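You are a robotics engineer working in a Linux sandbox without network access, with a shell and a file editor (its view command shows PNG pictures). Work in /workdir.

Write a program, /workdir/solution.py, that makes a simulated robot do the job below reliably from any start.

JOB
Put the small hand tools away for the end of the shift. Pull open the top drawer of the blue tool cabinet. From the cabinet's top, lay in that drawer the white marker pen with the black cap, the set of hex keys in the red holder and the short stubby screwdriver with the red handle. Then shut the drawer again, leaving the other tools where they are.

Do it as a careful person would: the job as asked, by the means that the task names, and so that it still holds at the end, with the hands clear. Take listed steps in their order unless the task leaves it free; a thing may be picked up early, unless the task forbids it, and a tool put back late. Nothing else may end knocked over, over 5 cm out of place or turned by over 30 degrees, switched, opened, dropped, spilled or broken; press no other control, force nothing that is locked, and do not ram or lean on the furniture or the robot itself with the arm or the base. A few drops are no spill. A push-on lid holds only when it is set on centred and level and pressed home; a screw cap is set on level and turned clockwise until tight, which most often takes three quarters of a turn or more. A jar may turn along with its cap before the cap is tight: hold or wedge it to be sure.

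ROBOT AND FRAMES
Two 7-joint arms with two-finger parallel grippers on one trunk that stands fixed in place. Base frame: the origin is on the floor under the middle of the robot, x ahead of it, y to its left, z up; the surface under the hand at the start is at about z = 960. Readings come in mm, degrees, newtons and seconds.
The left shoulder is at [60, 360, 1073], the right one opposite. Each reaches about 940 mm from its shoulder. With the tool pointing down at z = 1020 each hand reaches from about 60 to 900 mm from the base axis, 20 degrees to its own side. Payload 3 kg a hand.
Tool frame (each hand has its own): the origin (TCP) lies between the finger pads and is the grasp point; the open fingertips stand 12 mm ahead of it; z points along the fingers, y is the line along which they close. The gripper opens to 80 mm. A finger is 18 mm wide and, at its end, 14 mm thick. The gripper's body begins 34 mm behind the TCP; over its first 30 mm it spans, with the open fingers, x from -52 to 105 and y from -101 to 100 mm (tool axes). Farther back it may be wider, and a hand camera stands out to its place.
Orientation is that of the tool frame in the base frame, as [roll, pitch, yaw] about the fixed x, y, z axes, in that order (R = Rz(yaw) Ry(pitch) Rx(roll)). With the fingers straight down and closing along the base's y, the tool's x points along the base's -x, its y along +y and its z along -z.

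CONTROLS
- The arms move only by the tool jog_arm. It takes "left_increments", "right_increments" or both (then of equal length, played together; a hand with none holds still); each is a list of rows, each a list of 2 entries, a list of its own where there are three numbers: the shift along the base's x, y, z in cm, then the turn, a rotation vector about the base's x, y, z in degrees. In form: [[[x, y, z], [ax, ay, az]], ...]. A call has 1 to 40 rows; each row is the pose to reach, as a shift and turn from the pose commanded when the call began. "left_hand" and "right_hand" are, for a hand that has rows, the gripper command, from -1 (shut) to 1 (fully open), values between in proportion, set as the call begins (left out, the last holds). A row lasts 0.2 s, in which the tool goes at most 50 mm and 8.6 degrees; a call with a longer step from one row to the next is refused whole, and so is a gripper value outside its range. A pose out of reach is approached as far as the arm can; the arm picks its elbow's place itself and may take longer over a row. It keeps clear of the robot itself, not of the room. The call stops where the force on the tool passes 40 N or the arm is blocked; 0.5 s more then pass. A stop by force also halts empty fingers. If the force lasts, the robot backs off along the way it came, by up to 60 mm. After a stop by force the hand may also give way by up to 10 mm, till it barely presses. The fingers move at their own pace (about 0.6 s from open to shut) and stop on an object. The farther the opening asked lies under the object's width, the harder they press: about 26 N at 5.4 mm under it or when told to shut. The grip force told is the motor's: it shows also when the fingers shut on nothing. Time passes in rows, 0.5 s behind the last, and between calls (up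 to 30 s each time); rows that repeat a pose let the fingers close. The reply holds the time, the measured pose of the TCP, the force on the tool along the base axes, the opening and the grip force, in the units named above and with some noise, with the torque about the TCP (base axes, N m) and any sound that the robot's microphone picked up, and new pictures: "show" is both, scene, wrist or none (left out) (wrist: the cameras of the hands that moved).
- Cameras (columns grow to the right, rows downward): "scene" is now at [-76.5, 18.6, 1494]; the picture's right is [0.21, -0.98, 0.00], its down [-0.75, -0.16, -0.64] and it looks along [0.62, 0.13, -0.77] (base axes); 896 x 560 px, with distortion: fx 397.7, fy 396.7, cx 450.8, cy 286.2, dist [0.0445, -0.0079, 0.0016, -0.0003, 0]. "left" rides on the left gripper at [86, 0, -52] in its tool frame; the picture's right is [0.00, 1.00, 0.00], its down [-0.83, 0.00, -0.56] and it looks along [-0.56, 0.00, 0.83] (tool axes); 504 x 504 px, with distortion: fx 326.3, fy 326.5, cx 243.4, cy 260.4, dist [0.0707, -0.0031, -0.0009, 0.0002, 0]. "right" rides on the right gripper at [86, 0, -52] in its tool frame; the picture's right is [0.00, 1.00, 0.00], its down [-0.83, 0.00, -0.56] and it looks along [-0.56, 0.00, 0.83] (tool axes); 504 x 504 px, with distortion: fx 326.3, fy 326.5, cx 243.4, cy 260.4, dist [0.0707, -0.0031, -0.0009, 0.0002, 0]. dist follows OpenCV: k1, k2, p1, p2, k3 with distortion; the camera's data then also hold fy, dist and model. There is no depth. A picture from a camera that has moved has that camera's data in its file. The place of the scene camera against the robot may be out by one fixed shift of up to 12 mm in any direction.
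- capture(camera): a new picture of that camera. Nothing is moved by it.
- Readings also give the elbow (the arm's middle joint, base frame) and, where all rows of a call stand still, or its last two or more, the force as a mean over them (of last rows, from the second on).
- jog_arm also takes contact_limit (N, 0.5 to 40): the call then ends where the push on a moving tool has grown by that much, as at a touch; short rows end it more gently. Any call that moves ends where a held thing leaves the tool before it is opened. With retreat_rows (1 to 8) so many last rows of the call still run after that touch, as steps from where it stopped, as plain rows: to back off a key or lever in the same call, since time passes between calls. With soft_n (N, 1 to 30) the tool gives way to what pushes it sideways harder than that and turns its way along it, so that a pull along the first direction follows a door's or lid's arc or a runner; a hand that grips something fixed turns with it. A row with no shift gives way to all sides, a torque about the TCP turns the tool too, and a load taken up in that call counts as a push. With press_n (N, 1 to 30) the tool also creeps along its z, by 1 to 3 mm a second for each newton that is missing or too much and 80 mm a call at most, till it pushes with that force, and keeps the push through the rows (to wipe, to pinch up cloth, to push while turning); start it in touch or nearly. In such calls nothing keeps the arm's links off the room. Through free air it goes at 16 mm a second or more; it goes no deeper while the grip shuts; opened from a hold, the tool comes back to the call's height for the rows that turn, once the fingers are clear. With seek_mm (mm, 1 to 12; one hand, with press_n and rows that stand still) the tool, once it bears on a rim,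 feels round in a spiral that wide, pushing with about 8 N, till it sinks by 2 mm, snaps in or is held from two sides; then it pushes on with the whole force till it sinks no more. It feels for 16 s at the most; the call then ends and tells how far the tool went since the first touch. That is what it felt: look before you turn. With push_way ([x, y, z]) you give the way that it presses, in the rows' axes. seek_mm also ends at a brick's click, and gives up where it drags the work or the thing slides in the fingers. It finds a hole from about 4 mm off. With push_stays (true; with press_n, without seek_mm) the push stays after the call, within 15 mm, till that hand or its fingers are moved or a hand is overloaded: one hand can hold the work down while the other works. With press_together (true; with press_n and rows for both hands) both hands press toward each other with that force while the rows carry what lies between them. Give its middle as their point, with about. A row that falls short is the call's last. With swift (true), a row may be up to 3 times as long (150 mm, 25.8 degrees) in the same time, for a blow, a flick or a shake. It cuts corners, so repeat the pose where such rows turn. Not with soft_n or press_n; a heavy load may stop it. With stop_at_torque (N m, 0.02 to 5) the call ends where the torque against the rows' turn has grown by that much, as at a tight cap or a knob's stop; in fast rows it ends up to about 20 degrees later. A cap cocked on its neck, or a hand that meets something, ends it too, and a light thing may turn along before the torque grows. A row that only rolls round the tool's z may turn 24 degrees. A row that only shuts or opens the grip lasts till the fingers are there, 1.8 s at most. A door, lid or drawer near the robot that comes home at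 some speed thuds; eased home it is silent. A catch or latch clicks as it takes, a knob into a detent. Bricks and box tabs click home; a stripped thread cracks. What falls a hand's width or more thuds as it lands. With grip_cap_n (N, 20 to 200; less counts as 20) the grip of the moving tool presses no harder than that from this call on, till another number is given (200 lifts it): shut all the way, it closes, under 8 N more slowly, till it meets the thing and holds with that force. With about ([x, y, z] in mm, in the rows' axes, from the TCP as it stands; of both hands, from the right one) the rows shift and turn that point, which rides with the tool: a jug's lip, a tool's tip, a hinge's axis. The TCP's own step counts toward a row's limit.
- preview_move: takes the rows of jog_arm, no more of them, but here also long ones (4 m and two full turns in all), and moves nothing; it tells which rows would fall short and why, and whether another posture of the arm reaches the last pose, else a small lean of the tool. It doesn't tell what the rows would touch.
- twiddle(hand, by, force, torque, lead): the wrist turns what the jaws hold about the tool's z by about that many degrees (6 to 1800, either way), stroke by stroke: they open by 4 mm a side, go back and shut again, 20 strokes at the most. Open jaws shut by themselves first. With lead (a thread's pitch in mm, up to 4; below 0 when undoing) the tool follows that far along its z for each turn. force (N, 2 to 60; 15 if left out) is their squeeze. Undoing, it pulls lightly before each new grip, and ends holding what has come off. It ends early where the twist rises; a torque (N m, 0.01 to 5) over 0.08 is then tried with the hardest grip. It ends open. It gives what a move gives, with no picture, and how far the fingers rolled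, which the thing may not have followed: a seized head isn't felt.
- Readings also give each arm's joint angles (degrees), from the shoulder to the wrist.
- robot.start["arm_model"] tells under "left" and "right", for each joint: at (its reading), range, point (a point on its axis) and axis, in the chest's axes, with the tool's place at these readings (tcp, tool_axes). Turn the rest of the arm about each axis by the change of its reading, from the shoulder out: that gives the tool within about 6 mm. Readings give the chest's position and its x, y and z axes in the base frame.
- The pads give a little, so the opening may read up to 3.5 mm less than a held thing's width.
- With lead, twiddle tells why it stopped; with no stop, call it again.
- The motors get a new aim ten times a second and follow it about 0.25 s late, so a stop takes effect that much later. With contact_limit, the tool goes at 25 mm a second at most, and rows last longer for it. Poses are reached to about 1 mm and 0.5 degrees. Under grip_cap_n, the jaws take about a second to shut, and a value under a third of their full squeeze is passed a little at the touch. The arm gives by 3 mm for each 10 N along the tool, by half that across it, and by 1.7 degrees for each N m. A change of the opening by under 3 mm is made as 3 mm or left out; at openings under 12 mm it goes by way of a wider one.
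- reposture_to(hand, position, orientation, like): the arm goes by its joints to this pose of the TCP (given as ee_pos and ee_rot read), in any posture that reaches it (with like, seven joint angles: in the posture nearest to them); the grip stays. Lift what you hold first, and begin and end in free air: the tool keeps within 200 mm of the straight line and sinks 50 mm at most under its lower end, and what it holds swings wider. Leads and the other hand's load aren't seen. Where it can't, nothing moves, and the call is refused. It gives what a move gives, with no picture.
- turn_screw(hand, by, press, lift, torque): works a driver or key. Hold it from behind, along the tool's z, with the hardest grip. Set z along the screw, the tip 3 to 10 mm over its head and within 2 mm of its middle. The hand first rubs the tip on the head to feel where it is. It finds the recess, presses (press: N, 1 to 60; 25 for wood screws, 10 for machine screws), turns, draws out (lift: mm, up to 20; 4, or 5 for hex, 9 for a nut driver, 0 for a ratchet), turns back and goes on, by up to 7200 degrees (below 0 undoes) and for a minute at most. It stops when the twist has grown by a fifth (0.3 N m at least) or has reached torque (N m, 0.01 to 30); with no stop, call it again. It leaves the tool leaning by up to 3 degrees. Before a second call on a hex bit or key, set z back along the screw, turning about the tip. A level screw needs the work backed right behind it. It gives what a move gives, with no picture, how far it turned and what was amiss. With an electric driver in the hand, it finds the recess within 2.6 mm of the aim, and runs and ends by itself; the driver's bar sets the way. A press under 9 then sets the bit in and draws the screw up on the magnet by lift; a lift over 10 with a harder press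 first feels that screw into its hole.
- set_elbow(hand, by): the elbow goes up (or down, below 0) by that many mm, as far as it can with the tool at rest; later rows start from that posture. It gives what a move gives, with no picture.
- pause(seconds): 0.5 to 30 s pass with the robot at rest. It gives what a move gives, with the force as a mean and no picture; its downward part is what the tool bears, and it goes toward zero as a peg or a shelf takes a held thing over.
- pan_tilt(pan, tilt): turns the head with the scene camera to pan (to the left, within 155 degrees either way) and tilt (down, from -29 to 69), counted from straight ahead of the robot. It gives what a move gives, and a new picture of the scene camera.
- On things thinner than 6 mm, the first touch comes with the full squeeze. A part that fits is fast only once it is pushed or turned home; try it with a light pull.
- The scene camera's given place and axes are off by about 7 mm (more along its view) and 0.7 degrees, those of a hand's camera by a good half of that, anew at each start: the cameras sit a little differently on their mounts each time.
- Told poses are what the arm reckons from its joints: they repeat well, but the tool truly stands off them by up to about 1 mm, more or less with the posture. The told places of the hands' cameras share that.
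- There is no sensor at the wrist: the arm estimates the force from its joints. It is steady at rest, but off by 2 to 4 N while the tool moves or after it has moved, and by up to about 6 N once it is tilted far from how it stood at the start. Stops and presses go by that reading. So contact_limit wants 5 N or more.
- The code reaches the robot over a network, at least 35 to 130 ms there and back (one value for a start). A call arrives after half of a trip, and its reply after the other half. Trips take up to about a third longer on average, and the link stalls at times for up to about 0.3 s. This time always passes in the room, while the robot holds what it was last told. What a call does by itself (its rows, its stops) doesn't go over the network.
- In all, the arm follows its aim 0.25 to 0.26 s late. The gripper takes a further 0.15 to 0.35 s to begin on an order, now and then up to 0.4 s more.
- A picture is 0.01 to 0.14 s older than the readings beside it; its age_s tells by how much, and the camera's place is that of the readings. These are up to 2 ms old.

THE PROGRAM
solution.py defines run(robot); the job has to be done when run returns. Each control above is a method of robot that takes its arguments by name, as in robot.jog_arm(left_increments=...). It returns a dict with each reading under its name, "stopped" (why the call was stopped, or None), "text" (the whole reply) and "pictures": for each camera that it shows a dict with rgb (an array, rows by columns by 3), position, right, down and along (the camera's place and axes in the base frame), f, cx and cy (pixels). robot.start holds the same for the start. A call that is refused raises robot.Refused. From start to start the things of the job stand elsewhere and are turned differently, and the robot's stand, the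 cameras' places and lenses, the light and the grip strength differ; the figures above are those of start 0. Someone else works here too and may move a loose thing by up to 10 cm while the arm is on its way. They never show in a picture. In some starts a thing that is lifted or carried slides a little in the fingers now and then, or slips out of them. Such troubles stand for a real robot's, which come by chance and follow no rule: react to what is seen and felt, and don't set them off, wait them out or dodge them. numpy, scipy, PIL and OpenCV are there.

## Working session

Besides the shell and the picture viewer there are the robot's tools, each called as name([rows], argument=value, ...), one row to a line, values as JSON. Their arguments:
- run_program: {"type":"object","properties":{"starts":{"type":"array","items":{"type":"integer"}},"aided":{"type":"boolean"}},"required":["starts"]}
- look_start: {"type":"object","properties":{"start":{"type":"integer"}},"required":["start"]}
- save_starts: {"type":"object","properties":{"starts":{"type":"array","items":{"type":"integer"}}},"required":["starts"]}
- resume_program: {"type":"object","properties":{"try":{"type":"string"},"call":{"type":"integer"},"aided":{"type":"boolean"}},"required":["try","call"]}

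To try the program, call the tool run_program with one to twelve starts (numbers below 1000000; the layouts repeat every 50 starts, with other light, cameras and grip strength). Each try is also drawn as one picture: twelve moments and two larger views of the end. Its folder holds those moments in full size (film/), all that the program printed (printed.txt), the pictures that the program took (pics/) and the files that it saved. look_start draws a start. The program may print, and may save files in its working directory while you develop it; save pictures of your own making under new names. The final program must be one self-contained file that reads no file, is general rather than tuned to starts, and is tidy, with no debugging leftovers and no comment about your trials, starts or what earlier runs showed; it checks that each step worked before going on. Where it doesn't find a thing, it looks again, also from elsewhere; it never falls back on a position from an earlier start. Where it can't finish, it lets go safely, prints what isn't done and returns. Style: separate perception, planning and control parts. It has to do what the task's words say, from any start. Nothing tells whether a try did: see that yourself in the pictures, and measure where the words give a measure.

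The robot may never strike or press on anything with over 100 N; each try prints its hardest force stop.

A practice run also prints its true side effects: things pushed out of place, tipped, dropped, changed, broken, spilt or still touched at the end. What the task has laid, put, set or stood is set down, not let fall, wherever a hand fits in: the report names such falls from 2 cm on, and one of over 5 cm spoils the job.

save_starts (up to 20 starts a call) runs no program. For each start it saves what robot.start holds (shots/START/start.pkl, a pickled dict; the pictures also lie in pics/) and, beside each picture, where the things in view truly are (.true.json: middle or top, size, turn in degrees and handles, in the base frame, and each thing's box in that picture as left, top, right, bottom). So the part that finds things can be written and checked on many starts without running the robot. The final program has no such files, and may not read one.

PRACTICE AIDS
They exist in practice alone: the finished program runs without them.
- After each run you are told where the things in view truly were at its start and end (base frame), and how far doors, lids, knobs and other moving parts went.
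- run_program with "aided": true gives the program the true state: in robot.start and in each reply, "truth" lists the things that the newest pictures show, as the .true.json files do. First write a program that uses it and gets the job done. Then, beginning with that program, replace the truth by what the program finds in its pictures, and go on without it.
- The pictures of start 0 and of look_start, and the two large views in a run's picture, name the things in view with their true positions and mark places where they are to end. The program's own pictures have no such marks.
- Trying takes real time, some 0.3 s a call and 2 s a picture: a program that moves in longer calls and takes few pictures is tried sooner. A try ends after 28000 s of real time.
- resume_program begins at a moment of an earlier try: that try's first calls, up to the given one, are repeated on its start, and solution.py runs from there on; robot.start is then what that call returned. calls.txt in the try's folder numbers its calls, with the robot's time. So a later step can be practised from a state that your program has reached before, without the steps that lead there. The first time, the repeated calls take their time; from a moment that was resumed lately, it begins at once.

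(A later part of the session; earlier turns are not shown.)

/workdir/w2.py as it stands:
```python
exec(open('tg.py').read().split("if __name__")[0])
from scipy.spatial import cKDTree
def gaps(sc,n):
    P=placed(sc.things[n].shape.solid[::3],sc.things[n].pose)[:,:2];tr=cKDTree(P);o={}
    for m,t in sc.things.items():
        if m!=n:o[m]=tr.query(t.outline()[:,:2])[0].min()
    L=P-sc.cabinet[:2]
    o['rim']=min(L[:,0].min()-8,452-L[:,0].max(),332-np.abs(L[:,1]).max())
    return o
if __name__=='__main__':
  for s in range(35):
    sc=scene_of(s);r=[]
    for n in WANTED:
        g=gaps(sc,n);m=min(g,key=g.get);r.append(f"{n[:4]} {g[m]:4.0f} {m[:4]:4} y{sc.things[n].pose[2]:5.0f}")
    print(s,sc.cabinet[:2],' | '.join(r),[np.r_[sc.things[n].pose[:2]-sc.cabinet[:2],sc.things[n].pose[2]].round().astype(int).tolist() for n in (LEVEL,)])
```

View /workdir/runs/033_start42/film.png

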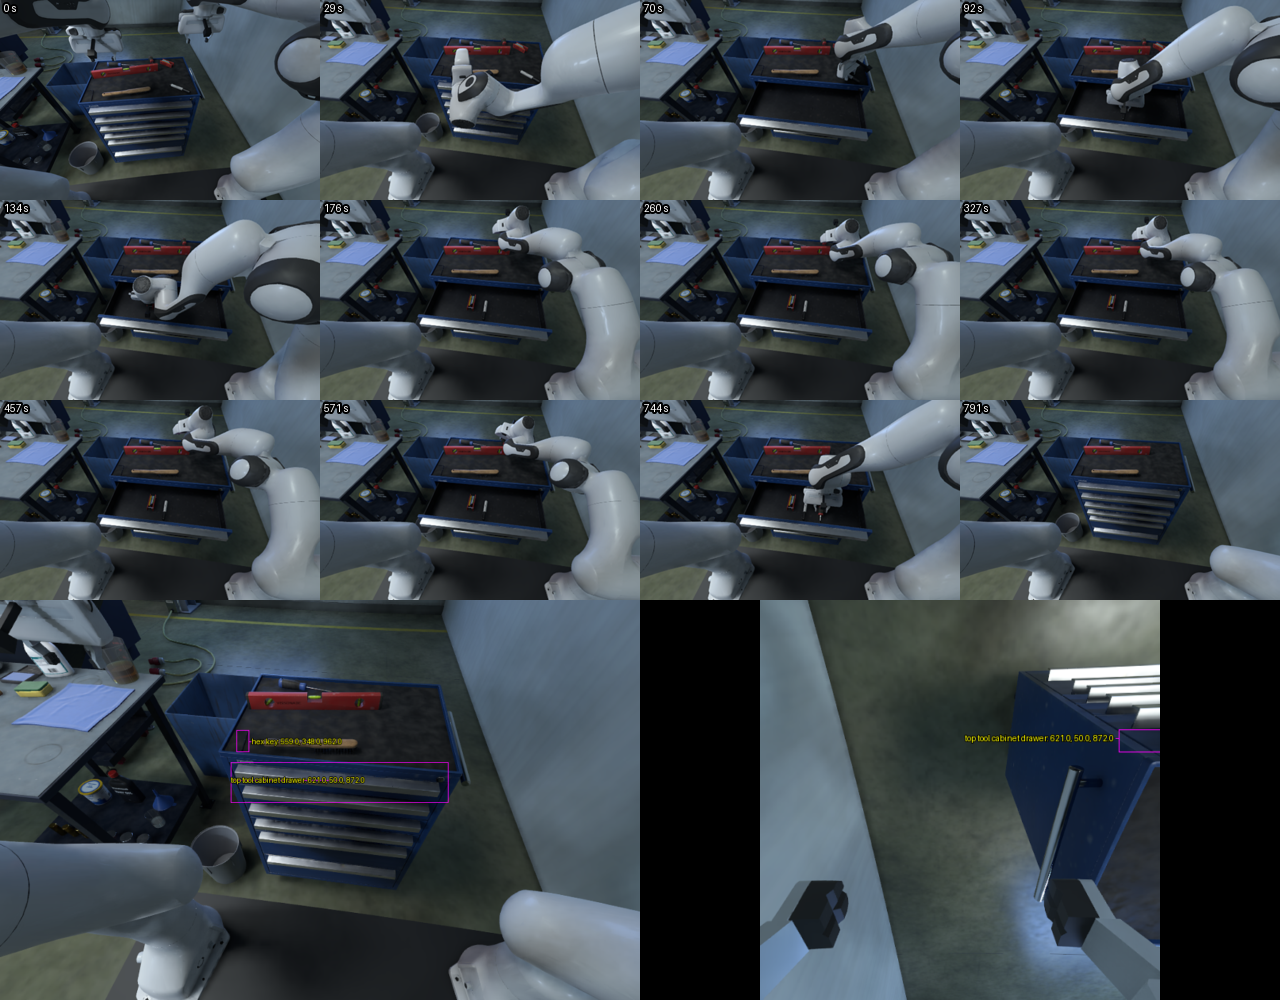

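```bash
cd /workdir && awk '/^SEE9 /,/^SEE14 /' runs/033_start42/log.txt | cut -c1-230; echo ......; awk '/^SEE34 /,/^SEE39 /' runs/033_start42/log.txt | cut -c1-230; echo ....;  awk '/^SEE41 |^BOT41 /,/^LOWER/' runs/033_start42/log.txt | cut -c1-200 | head -90
```

```text
SEE9 update top spir e[1, 2, 180] m0.92 | wire e[4, 7, 1] m0.86 s0.8 | stub e[1, -2, 3] m0.49 | flat e[-1, 0, -1] m0.83 0.0s cab [491.7, 43.8, -0.2]
PLAN right c5.9 p49 r0 k0 gap-18 at[912.9, -26.6, 1008.0] push[-39, -92, 0]
  #68 t173.6 r n5 [913.1, -27.7, 1047.1] [180, -49, 16] F[-1, 1, 1] w79.8 q[20, 58, 2, 51, -13, 22, -166]   
  #69 t175.7 r n4 [913.1, -27.7, 1047.2] [180, -49, 16] F[-1, 1, 1] w0.0 q[20, 58, 2, 51, -13, 22, -166]   
  #70 t178.5 r n11 [912.8, -27.5, 1008.3] [180, -49, 16] F[1, 1, 1] w0.0 q[20, 61, 2, 52, -14, 18, -165] cl8  
  #71 capture right
BOT10 stub True m1.00 s0.55 d[0, -1, -1] e[1, -2]
  #72 t180.6 r n7 [913.1, -27.5, 1004.8] [-180, -49, 16] F[0, 0, 5] w0.0 q[20, 61, 2, 52, -14, 18, -165] cl6  
  #73 t182.1 r n5 [913.3, -27.5, 1004.7] [-180, -50, 16] F[1, 0, 8] w0.0 q[20, 61, 2, 52, -14, 18, -165]   
  #74 t187.1 r n22 [888.6, -84.0, 998.8] [-180, -49, 16] F[1, 2, -1] w0.0 q[15, 50, 3, 74, -16, 8, -165] cl15  
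  #75 t190.6 r n15 [873.6, -120.3, 999.2] [-180, -49, 16] F[1, 2, 0] w0.0 q[11, 45, 5, 83, -17, 4, -167] cl15  
  #76 t192.2 r n5 [873.7, -119.4, 1042.8] [-180, -49, 16] F[-1, 1, -2] w0.0 q[10, 41, 7, 82, -15, 8, -169]   
  #77 t194.2 r n4 [873.8, -119.5, 1042.6] [-180, -49, 16] F[-1, 1, -2] w80.0 q[10, 41, 7, 82, -15, 8, -169]   
  #78 capture right
SEE11 update top spir e[1, 2, 180] m0.92 | wire e[4, 7, 1] m0.86 s0.8 | stub e[1, -2, 5] m0.48 | flat e[-1, 0, -1] m0.83 0.4s cab [492.2, 44.8, -0.2]
SEEK stubby screwdriver
PLAN right c5.9 p49 r0 k0 gap-18 at[912.2, -26.7, 1008.0] push[-23, -55, 0]
  #79 t202.7 r n5 [873.6, -119.6, 1046.5] [-180, -49, 16] F[-1, 2, -3] w80.0 q[10, 41, 7, 82, -15, 8, -169]   
  #80 t204.4 r n6 [912.7, -26.7, 1047.2] [180, -49, 19] F[-1, 1, 0] w80.0 q[17, 59, 8, 51, -16, 22, -169]   
  #81 capture right
SEE12 update top spir e[1, 2, 180] m0.92 | wire e[4, 7, 1] m0.86 s0.8 | stub e[1, -2, 2] m0.50 | flat e[-1, 0, -1] m0.83 0.0s cab [491.7, 45.8, -0.2]
PLAN right c5.9 p49 r0 k0 gap-18 at[912.9, -26.9, 1008.0] push[-39, -92, 0]
  #82 t211.9 r n5 [912.7, -27.5, 1047.2] [180, -49, 16] F[-1, 0, -1] w80.0 q[19, 59, 4, 51, -17, 23, -164]   
  #83 t214.1 r n4 [912.7, -27.5, 1047.2] [180, -49, 16] F[-1, 0, 0] w0.0 q[19, 59, 4, 51, -17, 23, -164]   
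  #84 t216.8 r n11 [912.2, -27.1, 1007.6] [180, -49, 16] F[0, 1, 0] w0.0 q[19, 61, 4, 52, -18, 19, -162] cl8  
  #85 capture right
BOT13 stub True m1.00 s0.58 d[-1, 0, -2] e[1, -2]
  #86 t218.8 r n7 [913.0, -27.0, 1004.8] [-180, -49, 16] F[-1, 0, 1] w0.0 q[19, 62, 4, 52, -18, 18, -162] cl6 STOP stopped in row 6 (right hand): the force on the tool changed by as much as was asked; the commanded pose now lies o
  #87 t220.3 r n5 [912.8, -27.0, 1004.7] [-180, -49, 16] F[0, 0, 4] w0.0 q[19, 62, 4, 52, -18, 19, -162]   
  #88 t225.3 r n22 [888.8, -83.9, 1003.9] [-180, -49, 16] F[1, 3, -1] w0.0 q[14, 50, 5, 73, -20, 9, -162] cl15  
  #89 t228.8 r n15 [874.8, -118.4, 1003.3] [-180, -49, 16] F[-1, 2, 1] w0.0 q[10, 45, 6, 82, -21, 5, -163] cl15  
  #90 t230.4 r n5 [874.6, -119.3, 1046.8] [-180, -49, 16] F[-1, 1, -1] w0.0 q[8, 42, 9, 82, -21, 9, -165]   
  #91 t232.5 r n4 [874.6, -119.3, 1046.6] [-180, -49, 16] F[-1, 1, -1] w79.7 q[8, 42, 9, 82, -21, 9, -164]   
  #92 capture right
SEE14 update top spir e[1, 2, 180] m0.92 | wire e[4, 7, 1] m0.86 s0.8 | stub e[2, -1, 7] m0.47 | flat e[-1, 0, -1] m0.83 0.1s cab [492.2, 45.8, -0.2]
......
SEE34 update top spir e[1, 2, 180] m0.92 | wire e[4, 7, 1] m0.86 s0.8 | stub e[1, 0, 0] m0.53 | flat e[-1, 0, -1] m0.83 0.0s cab [491.2, 46.3, -0.2]
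PLAN right c6.5 p49 r0 k15 gap-18 at[912.3, -28.8, 1008.0] push[-25, -25, 0]
  #198 t540.4 r n5 [912.7, -29.2, 1046.7] [180, -49, 30] F[0, 1, 0] w80.0 q[2, 65, 38, 49, -37, 26, -177]   
  #199 t542.6 r n4 [912.7, -29.1, 1046.8] [180, -49, 30] F[0, 1, 0] w0.0 q[2, 64, 38, 49, -37, 26, -177]   
  #200 t545.3 r n11 [912.5, -29.5, 1007.6] [180, -49, 30] F[0, 1, 1] w0.0 q[2, 67, 36, 50, -38, 22, -176] cl8  
  #201 capture right
BOT35 stub True m0.94 s0.51 d[0, -2, 4] e[1, 0]
  #202 t547.4 r n7 [913.1, -29.6, 1004.7] [180, -50, 30] F[1, 2, 6] w0.0 q[2, 67, 36, 50, -38, 22, -176] cl6  
  #203 t548.9 r n5 [913.3, -29.5, 1004.7] [180, -50, 30] F[1, 2, 8] w0.0 q[2, 68, 36, 50, -38, 22, -176]   
  #204 t552.5 r n15 [887.6, -54.1, 998.4] [180, -49, 30] F[-1, 2, 0] w0.0 q[-4, 59, 35, 67, -41, 14, -171] cl15  
  #205 t554.0 r n5 [887.7, -54.2, 1042.4] [180, -49, 30] F[0, 1, -4] w0.0 q[-5, 56, 37, 67, -39, 18, -172]   
  #206 t556.0 r n4 [887.7, -54.2, 1042.2] [180, -49, 30] F[0, 1, -4] w80.0 q[-5, 56, 37, 67, -39, 18, -172]   
  #207 capture right
SEE36 update top spir e[1, 2, 180] m0.92 | wire e[4, 7, 1] m0.86 s0.8 | stub e[1, -1, 2] m0.65 | flat e[-1, 0, -1] m0.83 0.1s cab [491.2, 43.8, -0.2]
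SEEK stubby screwdriver
PLAN right c11.2 p42 r-24 k-12 gap10 at[914.5, -35.6, 992.5] push[4, -35, 0]
  #208 t559.1 r n5 [887.7, -54.2, 1047.0] [180, -49, 30] F[0, 0, -3] w80.0 q[-5, 56, 38, 67, -39, 19, -172]   
  #209 t561.2 r n8 [914.7, -35.8, 1067.6] [-149, -38, -14] F[0, -1, 0] w80.0 q[4, 63, 35, 47, -29, 30, -150]   
  #210 capture right
SEE37 update top spir e[1, 2, 180] m0.92 | wire e[4, 7, 1] m0.86 s0.8 | stub e[1, -1, 0] m0.64 | flat e[-1, 0, -1] m0.83 0.0s cab [491.7, 44.8, -0.2]
PLAN right c11.1 p42 r-24 k-12 gap10 at[913.8, -36.8, 992.5] push[6, -100, 0]
  #211 t564.8 r n5 [913.3, -36.1, 1068.2] [-149, -38, -17] F[-1, 1, -1] w80.0 q[5, 61, 32, 48, -30, 29, -144]   
  #212 t566.3 r n4 [913.3, -36.1, 1068.1] [-149, -38, -17] F[-1, 1, -1] w55.0 q[5, 61, 32, 48, -30, 29, -144]   
  #213 t570.6 r n19 [913.6, -36.4, 992.7] [-149, -38, -17] F[0, 0, 1] w55.0 q[5, 66, 29, 51, -32, 22, -143] cl8  
  #214 capture right
BOT38 stub True m0.55 s0.99 d[-1, 0, 2] e[1, -1]
  #215 t572.5 r n4 [913.6, -36.4, 992.7] [-149, -38, -17] F[0, 0, 1] w39.0 q[5, 66, 29, 51, -32, 22, -143]   
  #216 t577.5 r n22 [917.1, -98.0, 996.7] [-149, -38, -17] F[0, 2, 6] w39.2 q[-3, 62, 33, 60, -31, 18, -146] cl10  
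  #217 t581.0 r n15 [920.0, -136.0, 992.8] [-149, -38, -17] F[-1, 2, -1] w39.0 q[-8, 61, 35, 64, -31, 18, -150] cl10  
  #218 t582.8 r n4 [920.0, -136.0, 992.8] [-149, -38, -17] F[-1, 2, -1] w47.0 q[-8, 61, 35, 64, -31, 18, -150]   
  #219 t584.3 r n5 [919.7, -136.1, 1068.3] [-149, -38, -17] F[-1, 0, -1] w47.0 q[-9, 56, 38, 62, -29, 25, -150]   
  #220 t586.1 r n4 [919.7, -136.0, 1068.3] [-149, -38, -17] F[-1, 1, -1] w80.0 q[-9, 56, 38, 62, -29, 25, -150]   
  #221 capture right
SEE39 update top spir e[1, 2, 180] m0.92 | wire e[4, 7, 1] m0.86 s0.8 | stub e[1, 3, -8] m0.70 | flat e[-1, 0, -1] m0.83 0.1s cab [492.2, 45.3, -0.2]
....
BOT41 stub True m0.86 s0.77 d[-2, -1, -5] e[1, 2]
  #228 t600.4 r n4 [917.4, -73.4, 984.6] [180, -42, 5] F[0, 3, 0] w35.3 q[9, 63, 20, 48, -44, 33, -143]   
  #229 t601.8 r n4 [917.4, -73.4, 984.6] [180, -42, 5] F[0, 3, 0] w35.3 q[9, 63, 20, 48, -44, 33, -143]   
  #230 t603.7 r n7 [917.5, -73.3, 992.2] [180, -42, 5] F[-1, 2, -4] w35.3 q[9, 63, 20, 48, -44, 34, -144]   
  #231 t605.2 r n6 [917.2, -73.6, 1058.2] [180, -42, 5] F[1, 2, -1] w25.4 q[9, 60, 22, 45, -41, 40, -148]  STOP stopped in row 6 (right hand): the held thing left the tool; the commanded pose is now t
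  #232 t607.2 r n4 [917.2, -73.4, 1058.0] [180, -42, 5] F[1, 1, -1] w63.0 q[9, 60, 22, 45, -41, 40, -148]   
  #233 t608.7 r n4 [917.2, -73.4, 1058.0] [180, -42, 5] F[1, 1, -1] w80.0 q[9, 60, 22, 45, -41, 40, -148]   
  #234 capture right
SEE42 update top spir e[1, 2, 180] m0.92 | wire e[4, 7, 1] m0.86 s0.8 | stub e[1, 1, -9] m0.73 | flat e[-1, 0, -1] m0.83 0.0s cab [492.2, 43.8, -0.2]
SEEK stubby screwdriver
PLAN right c6.7 p42 r0 k0 gap14 at[912.4, -73.1, 986.4] push[3, -20, 0]
  #235 t612.5 r n5 [912.1, -73.0, 1047.6] [-180, -42, 9] F[1, 1, -1] w80.0 q[7, 58, 24, 51, -41, 36, -151]   
  #236 capture right
SEE43 update top spir e[1, 2, 180] m0.92 | wire e[4, 7, 1] m0.86 s0.8 | stub e[1, 1, -10] m0.67 | flat e[-1, 0, -1] m0.83 0.0s cab [491.7, 44.8, -0.2]
PLAN right c6.8 p42 r0 k0 gap14 at[912.4, -72.9, 986.4] push[3, -20, 0]
  #237 t616.5 r n5 [913.1, -72.8, 1047.5] [180, -42, 8] F[0, 1, 0] w80.0 q[7, 58, 24, 50, -41, 36, -150]   
  #238 t618.2 r n4 [913.1, -72.9, 1047.5] [180, -42, 8] F[0, 1, 0] w63.0 q[7, 58, 24, 50, -41, 36, -150]   
  #239 t622.0 r n16 [912.7, -72.9, 986.1] [180, -42, 8] F[-1, 2, 2] w63.0 q[8, 62, 21, 52, -43, 30, -146] cl8  
  #240 t623.7 r n4 [912.7, -72.9, 986.1] [180, -42, 8] F[-1, 2, 2] w39.0 q[8, 62, 21, 52, -43, 30, -146]   
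  #241 t626.2 r n10 [915.8, -92.4, 986.7] [-180, -42, 8] F[0, 3, 2] w39.2 q[6, 60, 22, 55, -43, 29, -147] cl10  
  #242 t627.8 r n4 [915.7, -92.5, 986.5] [-180, -42, 8] F[-1, 1, 1] w47.2 q[6, 60, 22, 55, -43, 29, -147]   
  #243 t629.3 r n5 [915.5, -92.8, 1047.2] [-180, -42, 8] F[0, 0, 0] w47.2 q[5, 57, 24, 53, -41, 34, -151]   
  #244 t631.1 r n4 [915.5, -92.7, 1047.1] [-180, -42, 8] F[0, 0, 0] w80.0 q[5, 57, 24, 53, -41, 34, -151]   
  #245 capture right
SEE44 update top spir e[1, 2, 180] m0.92 | wire e[4, 7, 1] m0.86 s0.8 | stub e[2, 1, -3] m0.72 | flat e[-1, 0, -1] m0.83 0.0s cab [492.2, 42.8, -0.2]
SEEK stubby screwdriver
PLAN right c4.7 p42 r-6 k0 gap14 at[907.9, -91.2, 986.3] push[-18, -57, 0]
  #246 t634.8 r n9 [907.7, -91.4, 1053.0] [-172, -42, -22] F[1, 0, -1] w80.0 q[14, 56, 12, 50, -44, 44, -119]   
  #247 capture right
SEE45 update top spir e[1, 2, 180] m0.92 | wire e[4, 7, 1] m0.86 s0.8 | stub e[3, 0, -7] m0.70 | flat e[-1, 0, -1] m0.83 0.0s cab [492.2, 43.8, -0.2]
PLAN right c4.8 p42 r-6 k0 gap14 at[907.7, -93.4, 986.3] push[-12, -33, 0]
  #248 t637.6 r n5 [908.2, -93.9, 1052.9] [-172, -41, -26] F[1, 1, 0] w80.0 q[15, 57, 11, 47, -44, 47, -117]   
  #249 t639.4 r n4 [908.2, -94.0, 1052.9] [-172, -41, -26] F[1, 1, 0] w63.0 q[15, 57, 11, 47, -44, 47, -116]   
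  #250 t643.3 r n17 [907.9, -93.5, 985.8] [-172, -41, -26] F[-1, 1, 1] w63.0 q[15, 60, 9, 50, -46, 41, -112] cl8  
  #251 t645.1 r n4 [907.9, -93.5, 985.8] [-172, -41, -26] F[-1, 1, 0] w39.0 q[15, 60, 9, 50, -46, 41, -112]   
  #252 t648.6 r n15 [895.7, -125.1, 988.1] [-172, -41, -26] F[1, 4, 3] w39.3 q[12, 52, 8, 63, -48, 35, -109] cl10  
  #253 t650.6 r n4 [895.6, -125.1, 988.2] [-172, -41, -26] F[0, 3, 0] w47.1 q[12, 52, 8, 63, -48, 36, -109]   
  #254 t652.1 r n5 [895.7, -126.2, 1052.8] [-172, -41, -26] F[0, 2, -3] w47.1 q[12, 49, 10, 61, -44, 41, -114]   
  #255 t654.1 r n4 [895.7, -126.1, 1052.8] [-172, -41, -26] F[0, 2, -3] w80.0 q[12, 49, 10, 61, -44, 41, -114]   
  #256 capture right
SEE46 update top spir e[1, 2, 180] m0.92 | wire e[4, 7, 1] m0.86 s0.8 | stub e[3, -1, -3] m0.77 | flat e[-1, 0, -1] m0.83 0.1s cab [492.2, 43.8, -0.2]
SEEK stubby screwdriver
PLAN right c9.0 p35 r-6 k36 gap19 at[888.5, -111.9, 982.0] pushNone
  #257 t656.5 r n5 [888.5, -111.7, 1052.6] [-173, -35, -30] F[1, 1, -1] w80.0 q[13, 52, 13, 52, -39, 52, -116]   
  #258 capture right
SEE47 update top spir e[1, 2, 180] m0.92 | wire e[4, 7, 1] m0.86 s0.8 | stub e[3, -1, -3] m0.77 | flat e[-1, 0, -1] m0.83 0.0s cab [491.7, 43.8, -0.2]
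PLAN right c7.6 p28 r-18 k12 gap14 at[884.9, -113.8, 989.7] push[-77, -64, 0]
  #259 t660.8 r n8 [885.1, -114.5, 1063.5] [-159, -26, -60] F[0, 0, -2] w80.0 q[15, 53, 10, 49, -34, 56, -92]   
  #260 capture right
SEE48 update top spir e[1, 2, 180] m0.92 | wire e[4, 7, 1] m0.86 s0.8 | stub e[3, -1, -7] m0.79 | flat e[-1, 0, -1] m0.83 0.0s cab [491.7, 44.3, -0.2]
PLAN right c7.5 p28 r-18 k12 gap14 at[883.4, -114.2, 989.7] push[-81, -59, 0]
  #261 t664.3 r n5 [882.9, -113.6, 1063.5] [-160, -27, -63] F[0, 1, -1] w80.0 q[16, 54, 9, 46, -35, 59, -89]   
  #262 t666.1 r n4 [882.9, -113.6, 1063.4] [-160, -27, -63] F[0, 1, -1] w63.0 q[16, 54, 9, 46, -35, 59, -89]   
  #263 t670.2 r n18 [883.0, -114.1, 989.4] [-160, -27, -63] F[0, 2, 2] w63.0 q[16, 56, 8, 54, -37, 51, -85] cl8  
  #264 t672.0 r n4 [882.9, -114.1, 989.4] [-160, -27, -63] F[0, 2, 2] w39.0 q[16, 56, 8, 54, -37, 51, -85]   
  #265 t675.4 r n22 [855.6, -130.4, 998.2] [-159, -26, -63] F[1, 0, 2] w39.1 q[14, 45, 7, 70, -38, 44, -81] cl10 STOP stopped in row 14 (right hand): the force on the tool changed by as much as was as
  #266 t677.1 r n4 [855.5, -130.5, 997.0] [-159, -26, -63] F[1, 1, 1] w47.1 q[14, 45, 7, 70, -39, 44, -80]   
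  #267 t678.7 r n5 [855.4, -130.7, 1063.3] [-159, -26, -63] F[0, 1, -2] w47.1 q[14, 42, 9, 67, -36, 50, -85]   
  #268 t680.4 r n4 [855.4, -130.6, 1063.3] [-159, -26, -63] F[0, 1, -2] w80.0 q[14, 42, 9, 67, -36, 50, -85]   
  #269 capture right
SEE49 update top spir e[1, 2, 180] m0.92 | wire e[4, 7, 1] m0.86 s0.8 | stub e[1, -2, 0] m0.77 | flat e[-1, 0, -1] m0.83 0.0s cab [491.7, 49.3, -0.2]
SEEK stubby screwdriver
PLAN right c6.5 p14 r-18 k12 gap14 at[865.5, -121.7, 988.9] push[-52, -31, 0]
  #270 t683.9 r n6 [866.4, -121.9, 1061.9] [-162, -13, -64] F[-1, 0, 0] w80.0 q[11, 50, 15, 51, -24, 61, -92]   
  #271 capture right
SEE50 update top spir e[1, 2, 180] m0.92 | wire e[4, 7, 1] m0.86 s0.8 | stub e[1, -2, 0] m0.75 | flat e[-1, 0, -1] m0.83 0.0s cab [491.2, 48.8, -0.2]
PLAN right c6.5 p14 r-18 k12 gap14 at[865.5, -121.7, 988.9] push[-52, -31, 0]
  #272 t687.3 r n5 [865.2, -121.1, 1063.2] [-162, -13, -64] F[1, 0, 0] w80.0 q[11, 50, 15, 51, -24, 61, -92]   
  #273 t689.0 r n4 [865.2, -121.3, 1062.9] [-162, -13, -63] F[0, 0, -1] w63.0 q[11, 50, 15, 51, -24, 60, -92]   
  #274 t693.2 r n18 [865.5, -121.0, 989.1] [-162, -13, -63] F[1, 2, 0] w63.0 q[10, 52, 14, 59, -26, 52, -89] cl8  
  #275 t695.1 r n4 [865.5, -120.9, 989.2] [-162, -13, -63] F[1, 2, 0] w39.0 q[10, 52, 14, 59, -26, 52, -89]   
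  #276 t700.1 r n22 [814.5, -151.4, 989.7] [-162, -13, -63] F[1, 2, 0] w39.4 q[6, 38, 14, 83, -27, 42, -86] cl10  
  #277 t701.0 r n2 [813.5, -151.9, 989.5] [-162, -13, -63] F[1, 2, 1] w39.4 q[6, 38, 14, 83, -27, 42, -86] cl10  
  #278 t702.6 r n4 [813.5, -151.9, 989.5] [-162, -13, -64] F[0, 1, 0] w47.4 q[6, 38, 14, 83, -27, 42, -86]   
  #279 t704.1 r n5 [813.1, -152.4, 1062.5] [-162, -13, -64] F[0, 1, -2] w47.4 q[5, 34, 16, 79, -24, 50, -89]   
  #280 t706.3 r n4 [813.1, -152.1, 1062.3] [-162, -13, -63] F[1, 1, -3] w80.0 q[5, 34, 16, 79, -24, 49, -89]   
  #281 capture right
SEE51 update top spir e[1, 2, 180] m0.92 | wire e[4, 7, 1] m0.86 s0.8 | stub e[1, -2, 3] m0.84 | flat e[-1, 0, -1] m0.83 0.0s cab [491.2, 47.8, -0.2]
SEEK stubby screwdriver
PLAN right c3.7 p42 r0 k0 gap14 at[817.0, -144.0, 979.4] pushNone
  #282 t711.5 r n22 [815.8, -146.7, 1066.3] [156, 6, 174] F[0, -2, -2] w80.0 q[4, 39, 10, 67, 17, 62, 10]   
  #283 t715.3 r n16 [817.4, -143.8, 1047.3] [-180, -42, 93] F[0, 0, 0] w80.0 q[3, 48, 8, 57, 38, 76, 84]   
  #284 capture right
SEE52 update top spir e[1, 2, 180] m0.92 | wire e[4, 7, 1] m0.86 s0.8 | stub e[0, 2, 3] m0.64 | flat e[-1, 0, -1] m0.83 0.0s cab [490.2, 45.3, -0.2]
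PLAN right c3.6 p42 r0 k0 gap14 at[815.6, -140.3, 979.4] pushNone
  #285 t717.1 r n5 [815.8, -140.6, 1047.7] [-180, -42, 94] F[0, 0, -2] w80.0 q[3, 48, 7, 57, 38, 76, 84]   
  #286 t718.7 r n4 [815.8, -140.6, 1047.8] [-180, -42, 94] F[0, 0, -2] w63.0 q[3, 48, 7, 57, 38, 76, 84]   
  #287 t722.6 r n17 [815.9, -140.6, 979.4] [-180, -42, 94] F[-1, 0, 1] w63.0 q[3, 51, 8, 61, 38, 70, 80] cl8  
  #288 t724.4 r n4 [815.8, -140.7, 979.5] [-180, -42, 94] F[-1, 0, 1] w35.0 q[3, 51, 8, 61, 38, 70, 80]   
  #289 t725.7 r n4 [815.8, -140.7, 979.5] [-180, -42, 94] F[-1, 0, 1] w35.0 q[3, 51, 8, 61, 38, 70, 80]   
```

```bash
cd /workdir && cat src/p3.py; sed -n 1,140p src/p0.py
```

```text
# ======================================================================================
# Control
# ======================================================================================

ROWS_PER_CALL = 22
FREE_STEP = 40.0  # per row
CARRY_STEP = 24.0
TOUCH_STEP = 5.0
GENTLE_STEP = 2.0
CREEP_STEP = 1.2
FREE_Z = MAT_Z + 200  # here the hand may swing about while the arm changes its posture
MOST_SWING = 70.0  # of the elbow, before the arm runs short of room


class Trouble(Exception):
    """A step could not be done."""


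FAULTS = (Trouble, ArithmeticError, LookupError, ValueError, cv2.error)  # also of an unusable picture


class Body:
    """The robot and its latest readings."""

    def __init__(self, robot):
        self.robot = robot
        self.readings = dict(robot.start)

    def call(self, control, **arguments):
        try:
            reply = getattr(self.robot, control)(**arguments)
        except self.robot.Refused as refusal:
            raise Trouble(f"the robot refused {control} ({refusal})") from refusal
        self.readings.update(reply)
        return reply

    def head_view(self, pan, tilt):
        return View(self.call("pan_tilt", pan=pan, tilt=tilt)["pictures"]["scene"])


class Arm:
    """One arm with its gripper and camera. Poses are absolute, in the base frame."""

    def __init__(self, body, side):
        self.body, self.side = body, side
        start = body.readings
        shoulder = np.array(start["arm_model"][side]["point"][0]) @ start["chest axes"]
        self.reach = Reach(side, shoulder + start["chest position"])
        self.aim = self.pose
        self.camera_offset = np.zeros(3)
        self.shades = []  # of the first pictures with the hand open

    def reading(self, name):
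        return self.body.readings[f"{self.side}_{name}"]

    @property
    def pose(self):
        return (np.array(self.reading("ee_pos")),
                Rotation.from_euler("xyz", self.reading("ee_rot"), degrees=True).as_matrix())

    @property
    def width(self):
        return self.reading("grip_width")

    def is_at(self, position, orientation, give=3.5):
        actual, turned = self.pose
        return np.linalg.norm(actual - position) < give and angle_between(turned, orientation) < 3

    def follow(self, poses, opening=None, give=3.5, **options):
        """Go through poses, one to a row. True if the hand got to the last one, but for its give."""
        poses = poses + poses[-1:]
        if opening is not None:
            options[f"{self.side}_hand"] = float(np.clip(2 * opening / OPEN_WIDTH - 1, -1, 1))
        for first in range(0, len(poses), ROWS_PER_CALL):
            part = poses[first:first + ROWS_PER_CALL]
            options[f"{self.side}_increments"] = [
                [((position - self.aim[0]) / 10).tolist(),
                 Rotation.from_matrix(orientation @ self.aim[1].T).as_rotvec(degrees=True).tolist()]
                for position, orientation in part]
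            stopped = self.body.call("jog_arm", **options)["stopped"]
            if stopped or not self.is_at(*part[-1], give):
                self.aim = self.pose
                return False
            self.aim = part[-1]
        return True

    def slide(self, position, step=FREE_STEP, **options):
        """Go straight to a position without turning."""
        start, orientation = self.aim
        way = np.asarray(position) - start
        return self.follow([(start + share * way, orientation)
                            for share in eased(np.linalg.norm(way) / step)], **options)

    def rise(self, load=None):
        """Go straight up to travel height."""
        top = above(*self.aim, load)
        return top[2] < self.aim[0][2] + 1 or self.slide(top, FREE_STEP if load is None else CARRY_STEP)

    def travel(self, position, orientation, load=None, opening=None):
        """Go to a pose at or over travel height, never sinking below that on the way."""
        for _ in range(2):
            self.rise(load)
            self.aim = self.pose  # in free air the hand stands where it was told to
            if self.aim[0][2] < above(*self.aim, load)[2] - 8:
                return False
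            if self.swing > MOST_SWING:
                self.straighten()
            poses = self.reach.path(self.aim, (position, orientation),
                                    FREE_STEP if load is None else CARRY_STEP)
            if self.follow([(np.maximum(point, above(point, turned, load)), turned)
                            for point, turned in poses], opening):
                if position[2] >= FREE_Z and self.swing > MOST_SWING / 2:
                    self.straighten()
                return True
            if self.swing <= MOST_SWING:
                break
        return False

    def approach(self, position, orientation):
        """Travel with the hand open. A long way is made by the joints, so the elbow stays on top."""
        if np.linalg.norm(position - self.aim[0]) > 250:
            overhead = self.reach.pulled_in(np.r_[position[:2], FREE_Z], orientation)
            self.straighten((overhead, orientation))
        return self.travel(position, orientation, opening=OPEN_WIDTH)

    @property
    def swing(self):
        """How far the elbow has swung aside."""
        return abs(self.reading("joint angles")[2])

    def straighten(self, goal=None):
        """Go up into free air and bring the elbow on top, there or at a goal, if that can be done."""
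        if self.aim[0][2] < FREE_Z:
            self.slide(np.r_[self.aim[0][:2], FREE_Z], CARRY_STEP)
        if self.aim[0][2] > FREE_Z - 70:
            with contextlib.suppress(Trouble):
                self.reposture(*(goal or self.aim))

    def set_opening(self, opening):
        """Move the fingers and wait until they stand still."""
        for _ in range(4):
            before = self.width
            self.follow([self.aim] * 3, opening)
            if abs(self.width - opening) < 1 or abs(self.width - before) < 0.5:
                break

    def reposture(self, position, orientation, joints=None):
        """Go to a pose by the joints, with the elbow on top or nearest to given joint angles."""
        joints = joints or self.reach.posture(position, orientation)
        angles = Rotation.from_matrix(orientation).as_euler("xyz", degrees=True)
        self.body.call("reposture_to", hand=self.side, position=position.tolist(),
                       orientation=angles.tolist(), like=[float(joint) for joint in joints])
        arrived = self.is_at(position, orientation)
        self.aim = (position, orientation) if arrived else self.pose
        return arrived

    def view(self):
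        """A picture from the hand, its camera's place corrected and the fingers left out."""
        picture = self.body.call("capture", camera=self.side)["pictures"][self.side]
        position, orientation = self.pose
        if len(self.shades) < 5 and self.width > OPEN_WIDTH - 1:
            view = View(picture)
            self.shades.append(np.log(view.grey + 8))
            offset = camera_offset(view, np.mean(self.shades, axis=0), position, orientation)
            if offset is not None:
                self.camera_offset = offset
        view = View(picture, orientation @ self.camera_offset)
        view.cover_fingers(position, orientation, self.width)
        return view


"""Put the marker pen, the hex key set and the stubby screwdriver into the top drawer.

The file has five parts: models (what the cabinet, the tools and the gripper are like),
perception (where they are), planning (how to take and lay a tool), control (moving the
arms) and the job itself. Lengths are in mm, angles in degrees, forces in newtons.
A planar pose is (x, y, yaw).
"""
import contextlib
import itertools
from dataclasses import dataclass, field, replace

import cv2
import numpy as np
from scipy.spatial.transform import Rotation

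X, Y, Z = np.eye(3)
TOOL_DOWN = np.diag([-1.0, 1.0, -1.0])  # fingers down, camera towards the robot


def turn(axis, degrees):
    return Rotation.from_rotvec(np.asarray(axis) * degrees, degrees=True).as_matrix()


def wrapped(angle):
    return (angle + 180.0) % 360.0 - 180.0


def placed(points, pose, height=0.0):
    """Points given in the frame of a planar pose, in the base frame."""
    return np.asarray(points, float) @ turn(Z, pose[2]).T + [pose[0], pose[1], height]


def placed_many(points, poses, height=0.0):
    """The same for many poses at once: poses by points by 3."""
    yaw = np.radians(poses[:, 2:3])
    cos, sin = np.cos(yaw).astype(np.float32), np.sin(yaw).astype(np.float32)
    x, y, z = points.T.astype(np.float32)
    out = np.empty((len(poses), len(points), 3), np.float32)
    out[..., 0] = cos * x - sin * y + poses[:, 0:1]
    out[..., 1] = sin * x + cos * y + poses[:, 1:2]
    out[..., 2] = z + height
    return out


def grid(*axes):
    return np.array(list(itertools.product(*axes)), float)


def spaced(low, high, step):
    return np.linspace(low, high, int(np.ceil((high - low) / step)) + 1)


# ======================================================================================
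# Models
# ======================================================================================

# The cabinet's frame lies in the middle of its front face; x points into the cabinet.
MAT_Z = 960.0
RIM_Z = 970.0
RIM_WIDTH = 8.0
TOP_DEPTH = 460.0
TOP_HALF_WIDTH = 340.0
DRAWER_FLOOR_Z = 852.0
DRAWER_EDGE_Z = 930.0
DRAWER_HALF_WIDTH = 283.0  # inside
PANEL_THICKNESS = 18.0
PANEL_HALF_WIDTH = 315.0
PULL_DEPTH = 35.0  # the pull is an angle section: a flat top and a lip turned down
PULL_HEIGHT = 24.0
PULL_MIDDLE_Z = 916.5

# How a patch of surface looks. PLAIN stands for anything but the thing's own colour, and
# GLOSSY for steel and black plastic, which may or may not shine.
RED, BLUE, WHITE, WOOD, KEYS, PLAIN, GLOSSY = range(7)
SAMPLE_STEP = 1.5
ASPECT_CELL = 2.0


def turned(height, look, *profile):
    """Surface samples (point, normal, look) of a round body along x, from (x, radius) pairs."""
    rows = []
    for (x0, r0), (x1, r1) in zip(profile, profile[1:]):
        slope = np.arctan2(r0 - r1, x1 - x0)
        count = int(np.ceil(np.hypot(x1 - x0, r1 - r0) / SAMPLE_STEP))
        for share in (np.arange(count) + 0.5) / count:
            radius = r0 + share * (r1 - r0)
            around = np.linspace(0, 2 * np.pi, int(2 * np.pi * radius / SAMPLE_STEP) + 3)[1:]
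            rows += [[x0 + share * (x1 - x0), radius * np.cos(a), height + radius * np.sin(a),
                      np.sin(slope), np.cos(slope) * np.cos(a), np.cos(slope) * np.sin(a), look]
                     for a in around]
    return np.array(rows)


def face(xs, ys, zs, normal, look):
    """Surface samples of a rectangle; of its three spans one is a single number."""
    axes = [[span] if np.isscalar(span) else
            spaced(span[0] + SAMPLE_STEP / 2, span[1] - SAMPLE_STEP / 2, SAMPLE_STEP)
            for span in (xs, ys, zs)]
    points = grid(*axes)
    return np.c_[points, np.tile([*normal, look], (len(points), 1))]


def bar(xs, ys, zs, look):
    """Top and long sides of a box."""
    return np.vstack([face(xs, ys, zs[1], Z, look), face(xs, ys[0], zs, -Y, look),
                      face(xs, ys[1], zs, Y, look)])


def nose_down(samples, degrees, pivot):
    """Surface samples tipped forwards about a point."""
    rotation = turn(Y, degrees).T
    return np.c_[(samples[:, :3] - pivot) @ rotation + pivot, samples[:, 3:6] @ rotation, samples[:, 6]]


@dataclass
class Hold:
    """Where a tool is gripped: across its long axis, at a point on that axis."""
    height: float  # of the axis above the support
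    width: float
    places: dict  # along the axis, with what speaks against each
    bites: tuple  # how far the pads reach past the axis, the best one first
    loose_bites: tuple  # the same where the fingers only have to push the tool aside
    most_roll: int  # of the hand round the axis


@dataclass
class Tip:
    """The glossy front part that tells a tool's ends apart, as a stretch of its axis."""
    start: tuple
    end: tuple
    radius: float


class Shape:
    """A tool lying on a level support, along x, with its middle above the origin."""

    def __init__(self, parts, colour, anchor, least_match, clue=None, hold=None, pivot=None, tip=None):
        self.samples = np.vstack(parts)
        self.solid = self.samples[:, :3]
        self.colour = colour  # its main look
```

```bash
cd /workdir && cat w7.py; sed -n 140,274p src/p0.py; grep -n "def is_near" -A6 src/p1.py
```

```text
exec(open('w2.py').read().split("if __name__=='__main__':\n  for s in range(35)")[0])
def s42(dx=0,dy=0,dyaw=0):
    P={STUBBY:(895+dx,-30+dy,-166+dyaw),BRUSH:(538,126,-83),LEVEL:(761,149,-83),FLAT_DRIVER:(870,193,-95)}
    return Scene(np.array([491.,50,0]),248,{n:Sighting(SHAPES[n][0],np.array(p,float),MAT_Z) for n,p in P.items()})
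if __name__=='__main__':
  for d in ((0,0,0),(-4,0,0),(3,0,0),(3,3,-5),(0,0,8),(-15,0,0),(-30,0,0),(-50,0,0),(0,-40,0),(-20,-60,0)):
    sc=s42(*d);t=sc.things[STUBBY]
    pr=(plan_presses(sc,STUBBY,RE)+[None])[0];t0=time.time();g,p=plan_taking(sc,STUBBY,RE)
    print(d,'grasp',desc(plan_grasp(sc,STUBBY,RE),t),'| loose',desc(plan_grasp(sc,STUBBY,RE,loose=True),t),'| press',desc(pr,t),'| take',desc(g,t),None if p is None else p.round(),"%.1fs"%(time.time()-t0))
        self.colour = colour  # its main look
        self.clue = colour if clue is None else clue  # the look by which it is searched for
        self.anchor = np.array(anchor, float)  # a point with that look
        self.least_match = least_match
        self.hold = hold
        self.pivot = pivot  # turned end for end about this x, it looks much the same
        self.tip = tip
        self.length = np.ptp(self.solid[:, 0])
        self.outline = self.solid[::7]
        self.coloured = self.samples[::7, 6] < PLAIN  # of the outline's points
        self.aspects = {}

    def aspect(self, sight):
        """Points and looks of what is visible from a direction, in random order.

        Each stands for the same area of the picture. Small things get a plain border, in
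        which their colour has to have ended.
        """
        key = tuple(np.round(8 * sight / np.linalg.norm(sight)).astype(int))
        if key not in self.aspects:
            towards = np.array(key) / np.linalg.norm(key)
            across = np.cross(towards, X if abs(towards[0]) < 0.7 else Y)
            across /= np.linalg.norm(across)
            plane = np.array([across, np.cross(towards, across)])
            front = self.samples[self.samples[:, 3:6] @ towards >= 0]
            front = front[np.argsort(-front[:, :3] @ towards)]
            cells = np.floor(front[:, :3] @ plane.T / ASPECT_CELL).astype(int)
            low = cells.min(axis=0) - 5
            cells, first = np.unique(cells - low, axis=0, return_index=True)
            points, looks = front[first, :3], front[first, 6]
            middles = (cells + low + 0.5) * ASPECT_CELL
            points = points + (middles - points @ plane.T) @ plane
            if self.length < 150:
                filled = np.zeros(cells.max(axis=0) + 6, np.uint8)
                filled[tuple(cells.T)] = 1
                ring = np.argwhere(cv2.dilate(filled, np.ones((7, 7), np.uint8))
                                   > cv2.dilate(filled, np.ones((3, 3), np.uint8)))
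                nearest = np.linalg.norm(ring[:, None] - cells, axis=2).argmin(axis=1)
                border = points[nearest] + (ring - cells[nearest]) * ASPECT_CELL @ plane
                points, looks = np.vstack([points, border]), np.r_[looks, np.full(len(ring), PLAIN)]
            order = np.random.default_rng(0).permutation(np.nonzero(looks != GLOSSY)[0])
            self.aspects[key] = points[order], looks[order].astype(np.intp)
        return self.aspects[key]


MARKER, HEX_SET, STUBBY = "marker pen", "hex key set", "stubby screwdriver"
LEVEL, BRUSH, FLAT_DRIVER = "spirit level", "wire brush", "flat screwdriver"
WANTED = (MARKER, HEX_SET, STUBBY)
HEX_PLACES = {-2: 0, -11: 0.6, 7: 0.9, -20: 3.5}  # it is heavy, and swings down if held off its middle

# The ways each thing can lie. Large and distinct things come first: what they explain in
# a picture is not offered to the later ones.
SHAPES = {
    LEVEL: [Shape([bar((-217, -21), (-11, 11), (0, 52), RED),
                   bar((21, 217), (-11, 11), (0, 52), RED),
                   bar((-21, 21), (-11, 11), (0, 50), PLAIN),
                   bar((-225, -217), (-11, 11), (0, 52), PLAIN),
                   bar((217, 225), (-11, 11), (0, 52), PLAIN)],
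                  RED, (75, 0, 40), 0.4)],
    BRUSH: [Shape([bar((-133, -15), (-8.5, 8.5), (32, 40), WOOD),
                   bar((-15, 128), (-12.5, 12.5), (31, 40), WOOD),
                   bar((-135, 135), (-15, 15), (20, 30), GLOSSY)],
                  WOOD, (50, 0, 38), 0.35)],
    HEX_SET: [Shape([face((-52.5, 52.5), -17.5, (0, 27), -Y, RED),
                     face((-52.5, 52.5), 17.5, (0, 27), Y, RED),
                     face((-52.5, 52.5), (-17.5, -13), 27, Z, RED),
                     face((-52.5, 52.5), (13, 17.5), 27, Z, RED),
                     face((-41, 31), (-11, -4), 24, Z, KEYS),
                     face((-41, 23), (-4, 1.5), 24, Z, KEYS),
                     face((-41, 11), (1.5, 10), 24, Z, KEYS)],
                    RED, (-10, 0, 24), 0.3, clue=KEYS, pivot=0,
                    hold=Hold(14, 35, HEX_PLACES, (7, 4, 1, -2), (2, -3, -7), 16)),
              Shape([bar((-52.5, 52.5), (-14, 14), (0, 35), RED)],
                    RED, (0, 0, 35), 0.45,
                    hold=Hold(17.5, 28, HEX_PLACES, (8, 4, 1, -2), (2, -4, -9), 16))],
    STUBBY: [Shape([nose_down(part, 5, (-27, 0, 16.5)) for part in (
                    turned(16.5, RED, (-47, 0), (-45.5, 9), (-42.5, 14), (-39.5, 16.3)),
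                    turned(16.5, PLAIN, (-39.5, 16.5), (-30, 17.5), (-16, 17), (-5, 12.2)),
                    turned(16.5, RED, (-5, 12.2), (3, 13.3), (4.6, 11), (5, 3)),
                    turned(16.5, GLOSSY, (5, 3), (47.5, 3)))],
                   RED, (-1, 0, 21), 0.2,
                   hold=Hold(16.5, 35, {-27: 0, -32: 0.4, -21: 0.7}, (10, 7.5, 5, 3), (3, -1, -5), 24),
                   pivot=-21, tip=Tip((10, 0, 13.3), (27, 0, 11.8), 5))],
    FLAT_DRIVER: [Shape([turned(15.5, BLUE, (-109, 0), (-106, 11), (-94, 16.5)),
                         turned(15.5, PLAIN, (-94, 16.5), (-27, 13)),
                         turned(15.5, BLUE, (-27, 13), (-9, 12.5)),
                         turned(15.5, PLAIN, (-9, 3), (107, 3))],
                        BLUE, (-18, 0, 24), 0.3)],
    MARKER: [Shape([turned(9, GLOSSY, (-67.5, 7), (-59, 8)),
                    turned(9, WHITE, (-59, 9), (19, 9)),
                    turned(9, GLOSSY, (19, 9.5), (67.5, 9))],
                   WHITE, (-20, 0, 13), 0.35,
                   hold=Hold(9, 18, {-2: 0, -14: 0.3, 8: 0.6, -28: 1, 30: 1.4, -42: 2},
                             (5.5, 4, 2.5, 1), (0, -3.5), 16),
                   pivot=-20, tip=Tip((34, 0, 9), (62, 0, 9), 13))],
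}

# The gripper in the tool frame, as boxes (x span, y span, z span). A finger's y counts
# outwards from its pad.
OPEN_WIDTH = 80.0
FINGERTIP = 12.5
PAD_CORNER = np.array([7.0, 0.0, 11.0])
FINGER_BOXES = [((-9, 9), (0, 14), (4, FINGERTIP)), ((-9, 9), (0, 16), (-9, 4)),
                ((-10.5, 10.5), (8, 24), (-34, -14))]
HAND_BOXES = [((-19, 20), (-95, 95), (-100, -34)), ((-19, 20), (-103, 103), (-100, -44)),
              ((-52, -22), (-18, 18), (-88, -43)),  # housing opposite the camera
              ((75, 102), (-15, 15), (-88, -47)), ((95, 111), (-15, 15), (-80, -62)),  # camera
              ((-46, 46), (-25, 25), (-200, -103)), ((-33, 33), (-95, 46), (-150, -103))]
# Where a finger's dark pad borders on its light body: two ends and the way to the light side.
PAD_EDGES = [((9.4, 8.7, 9.6), (9.4, 8.9, -5.0), Y), ((9.4, 7.8, -5.3), (-8.6, 7.8, -4.8), Y),
             ((-8.6, 7.8, -4.8), (-8.6, 0.0, -4.8), -X)]
WRIST_BEHIND = 207.0  # the wrist's centre from the TCP, along and across the tool
WRIST_ASIDE = 88.0


def box_skin(boxes, step):
    """Points on the faces of boxes."""
    skins = []
    for box in boxes:
        points = grid(*(spaced(low, high, step) for low, high in box))
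        skins.append(points[np.isclose(points[:, :, None], box).any(axis=(1, 2))])
    return np.vstack(skins)


def both_fingers(finger, opening):
    one = finger + [0, opening / 2, 0]
    return np.vstack([one, one * [1, -1, 1]])


FINGER_SKIN = box_skin(FINGER_BOXES, 6)
HAND_SKIN = box_skin(HAND_BOXES, 14)
HAND_CORNERS = np.vstack([box_skin(HAND_BOXES, 1000),
                          both_fingers(box_skin(FINGER_BOXES, 1000), OPEN_WIDTH)])


261:    def is_near(self, pose):
262-        return np.linalg.norm(self.pose[:2] - pose[:2]) < 10
263-
264-    def is_credible(self):
265-        least_seen = min(0.3, 40 / self.shape.length)
266-        return self.match >= self.shape.least_match and self.seen >= least_seen and self.evidence > 40
267-
```

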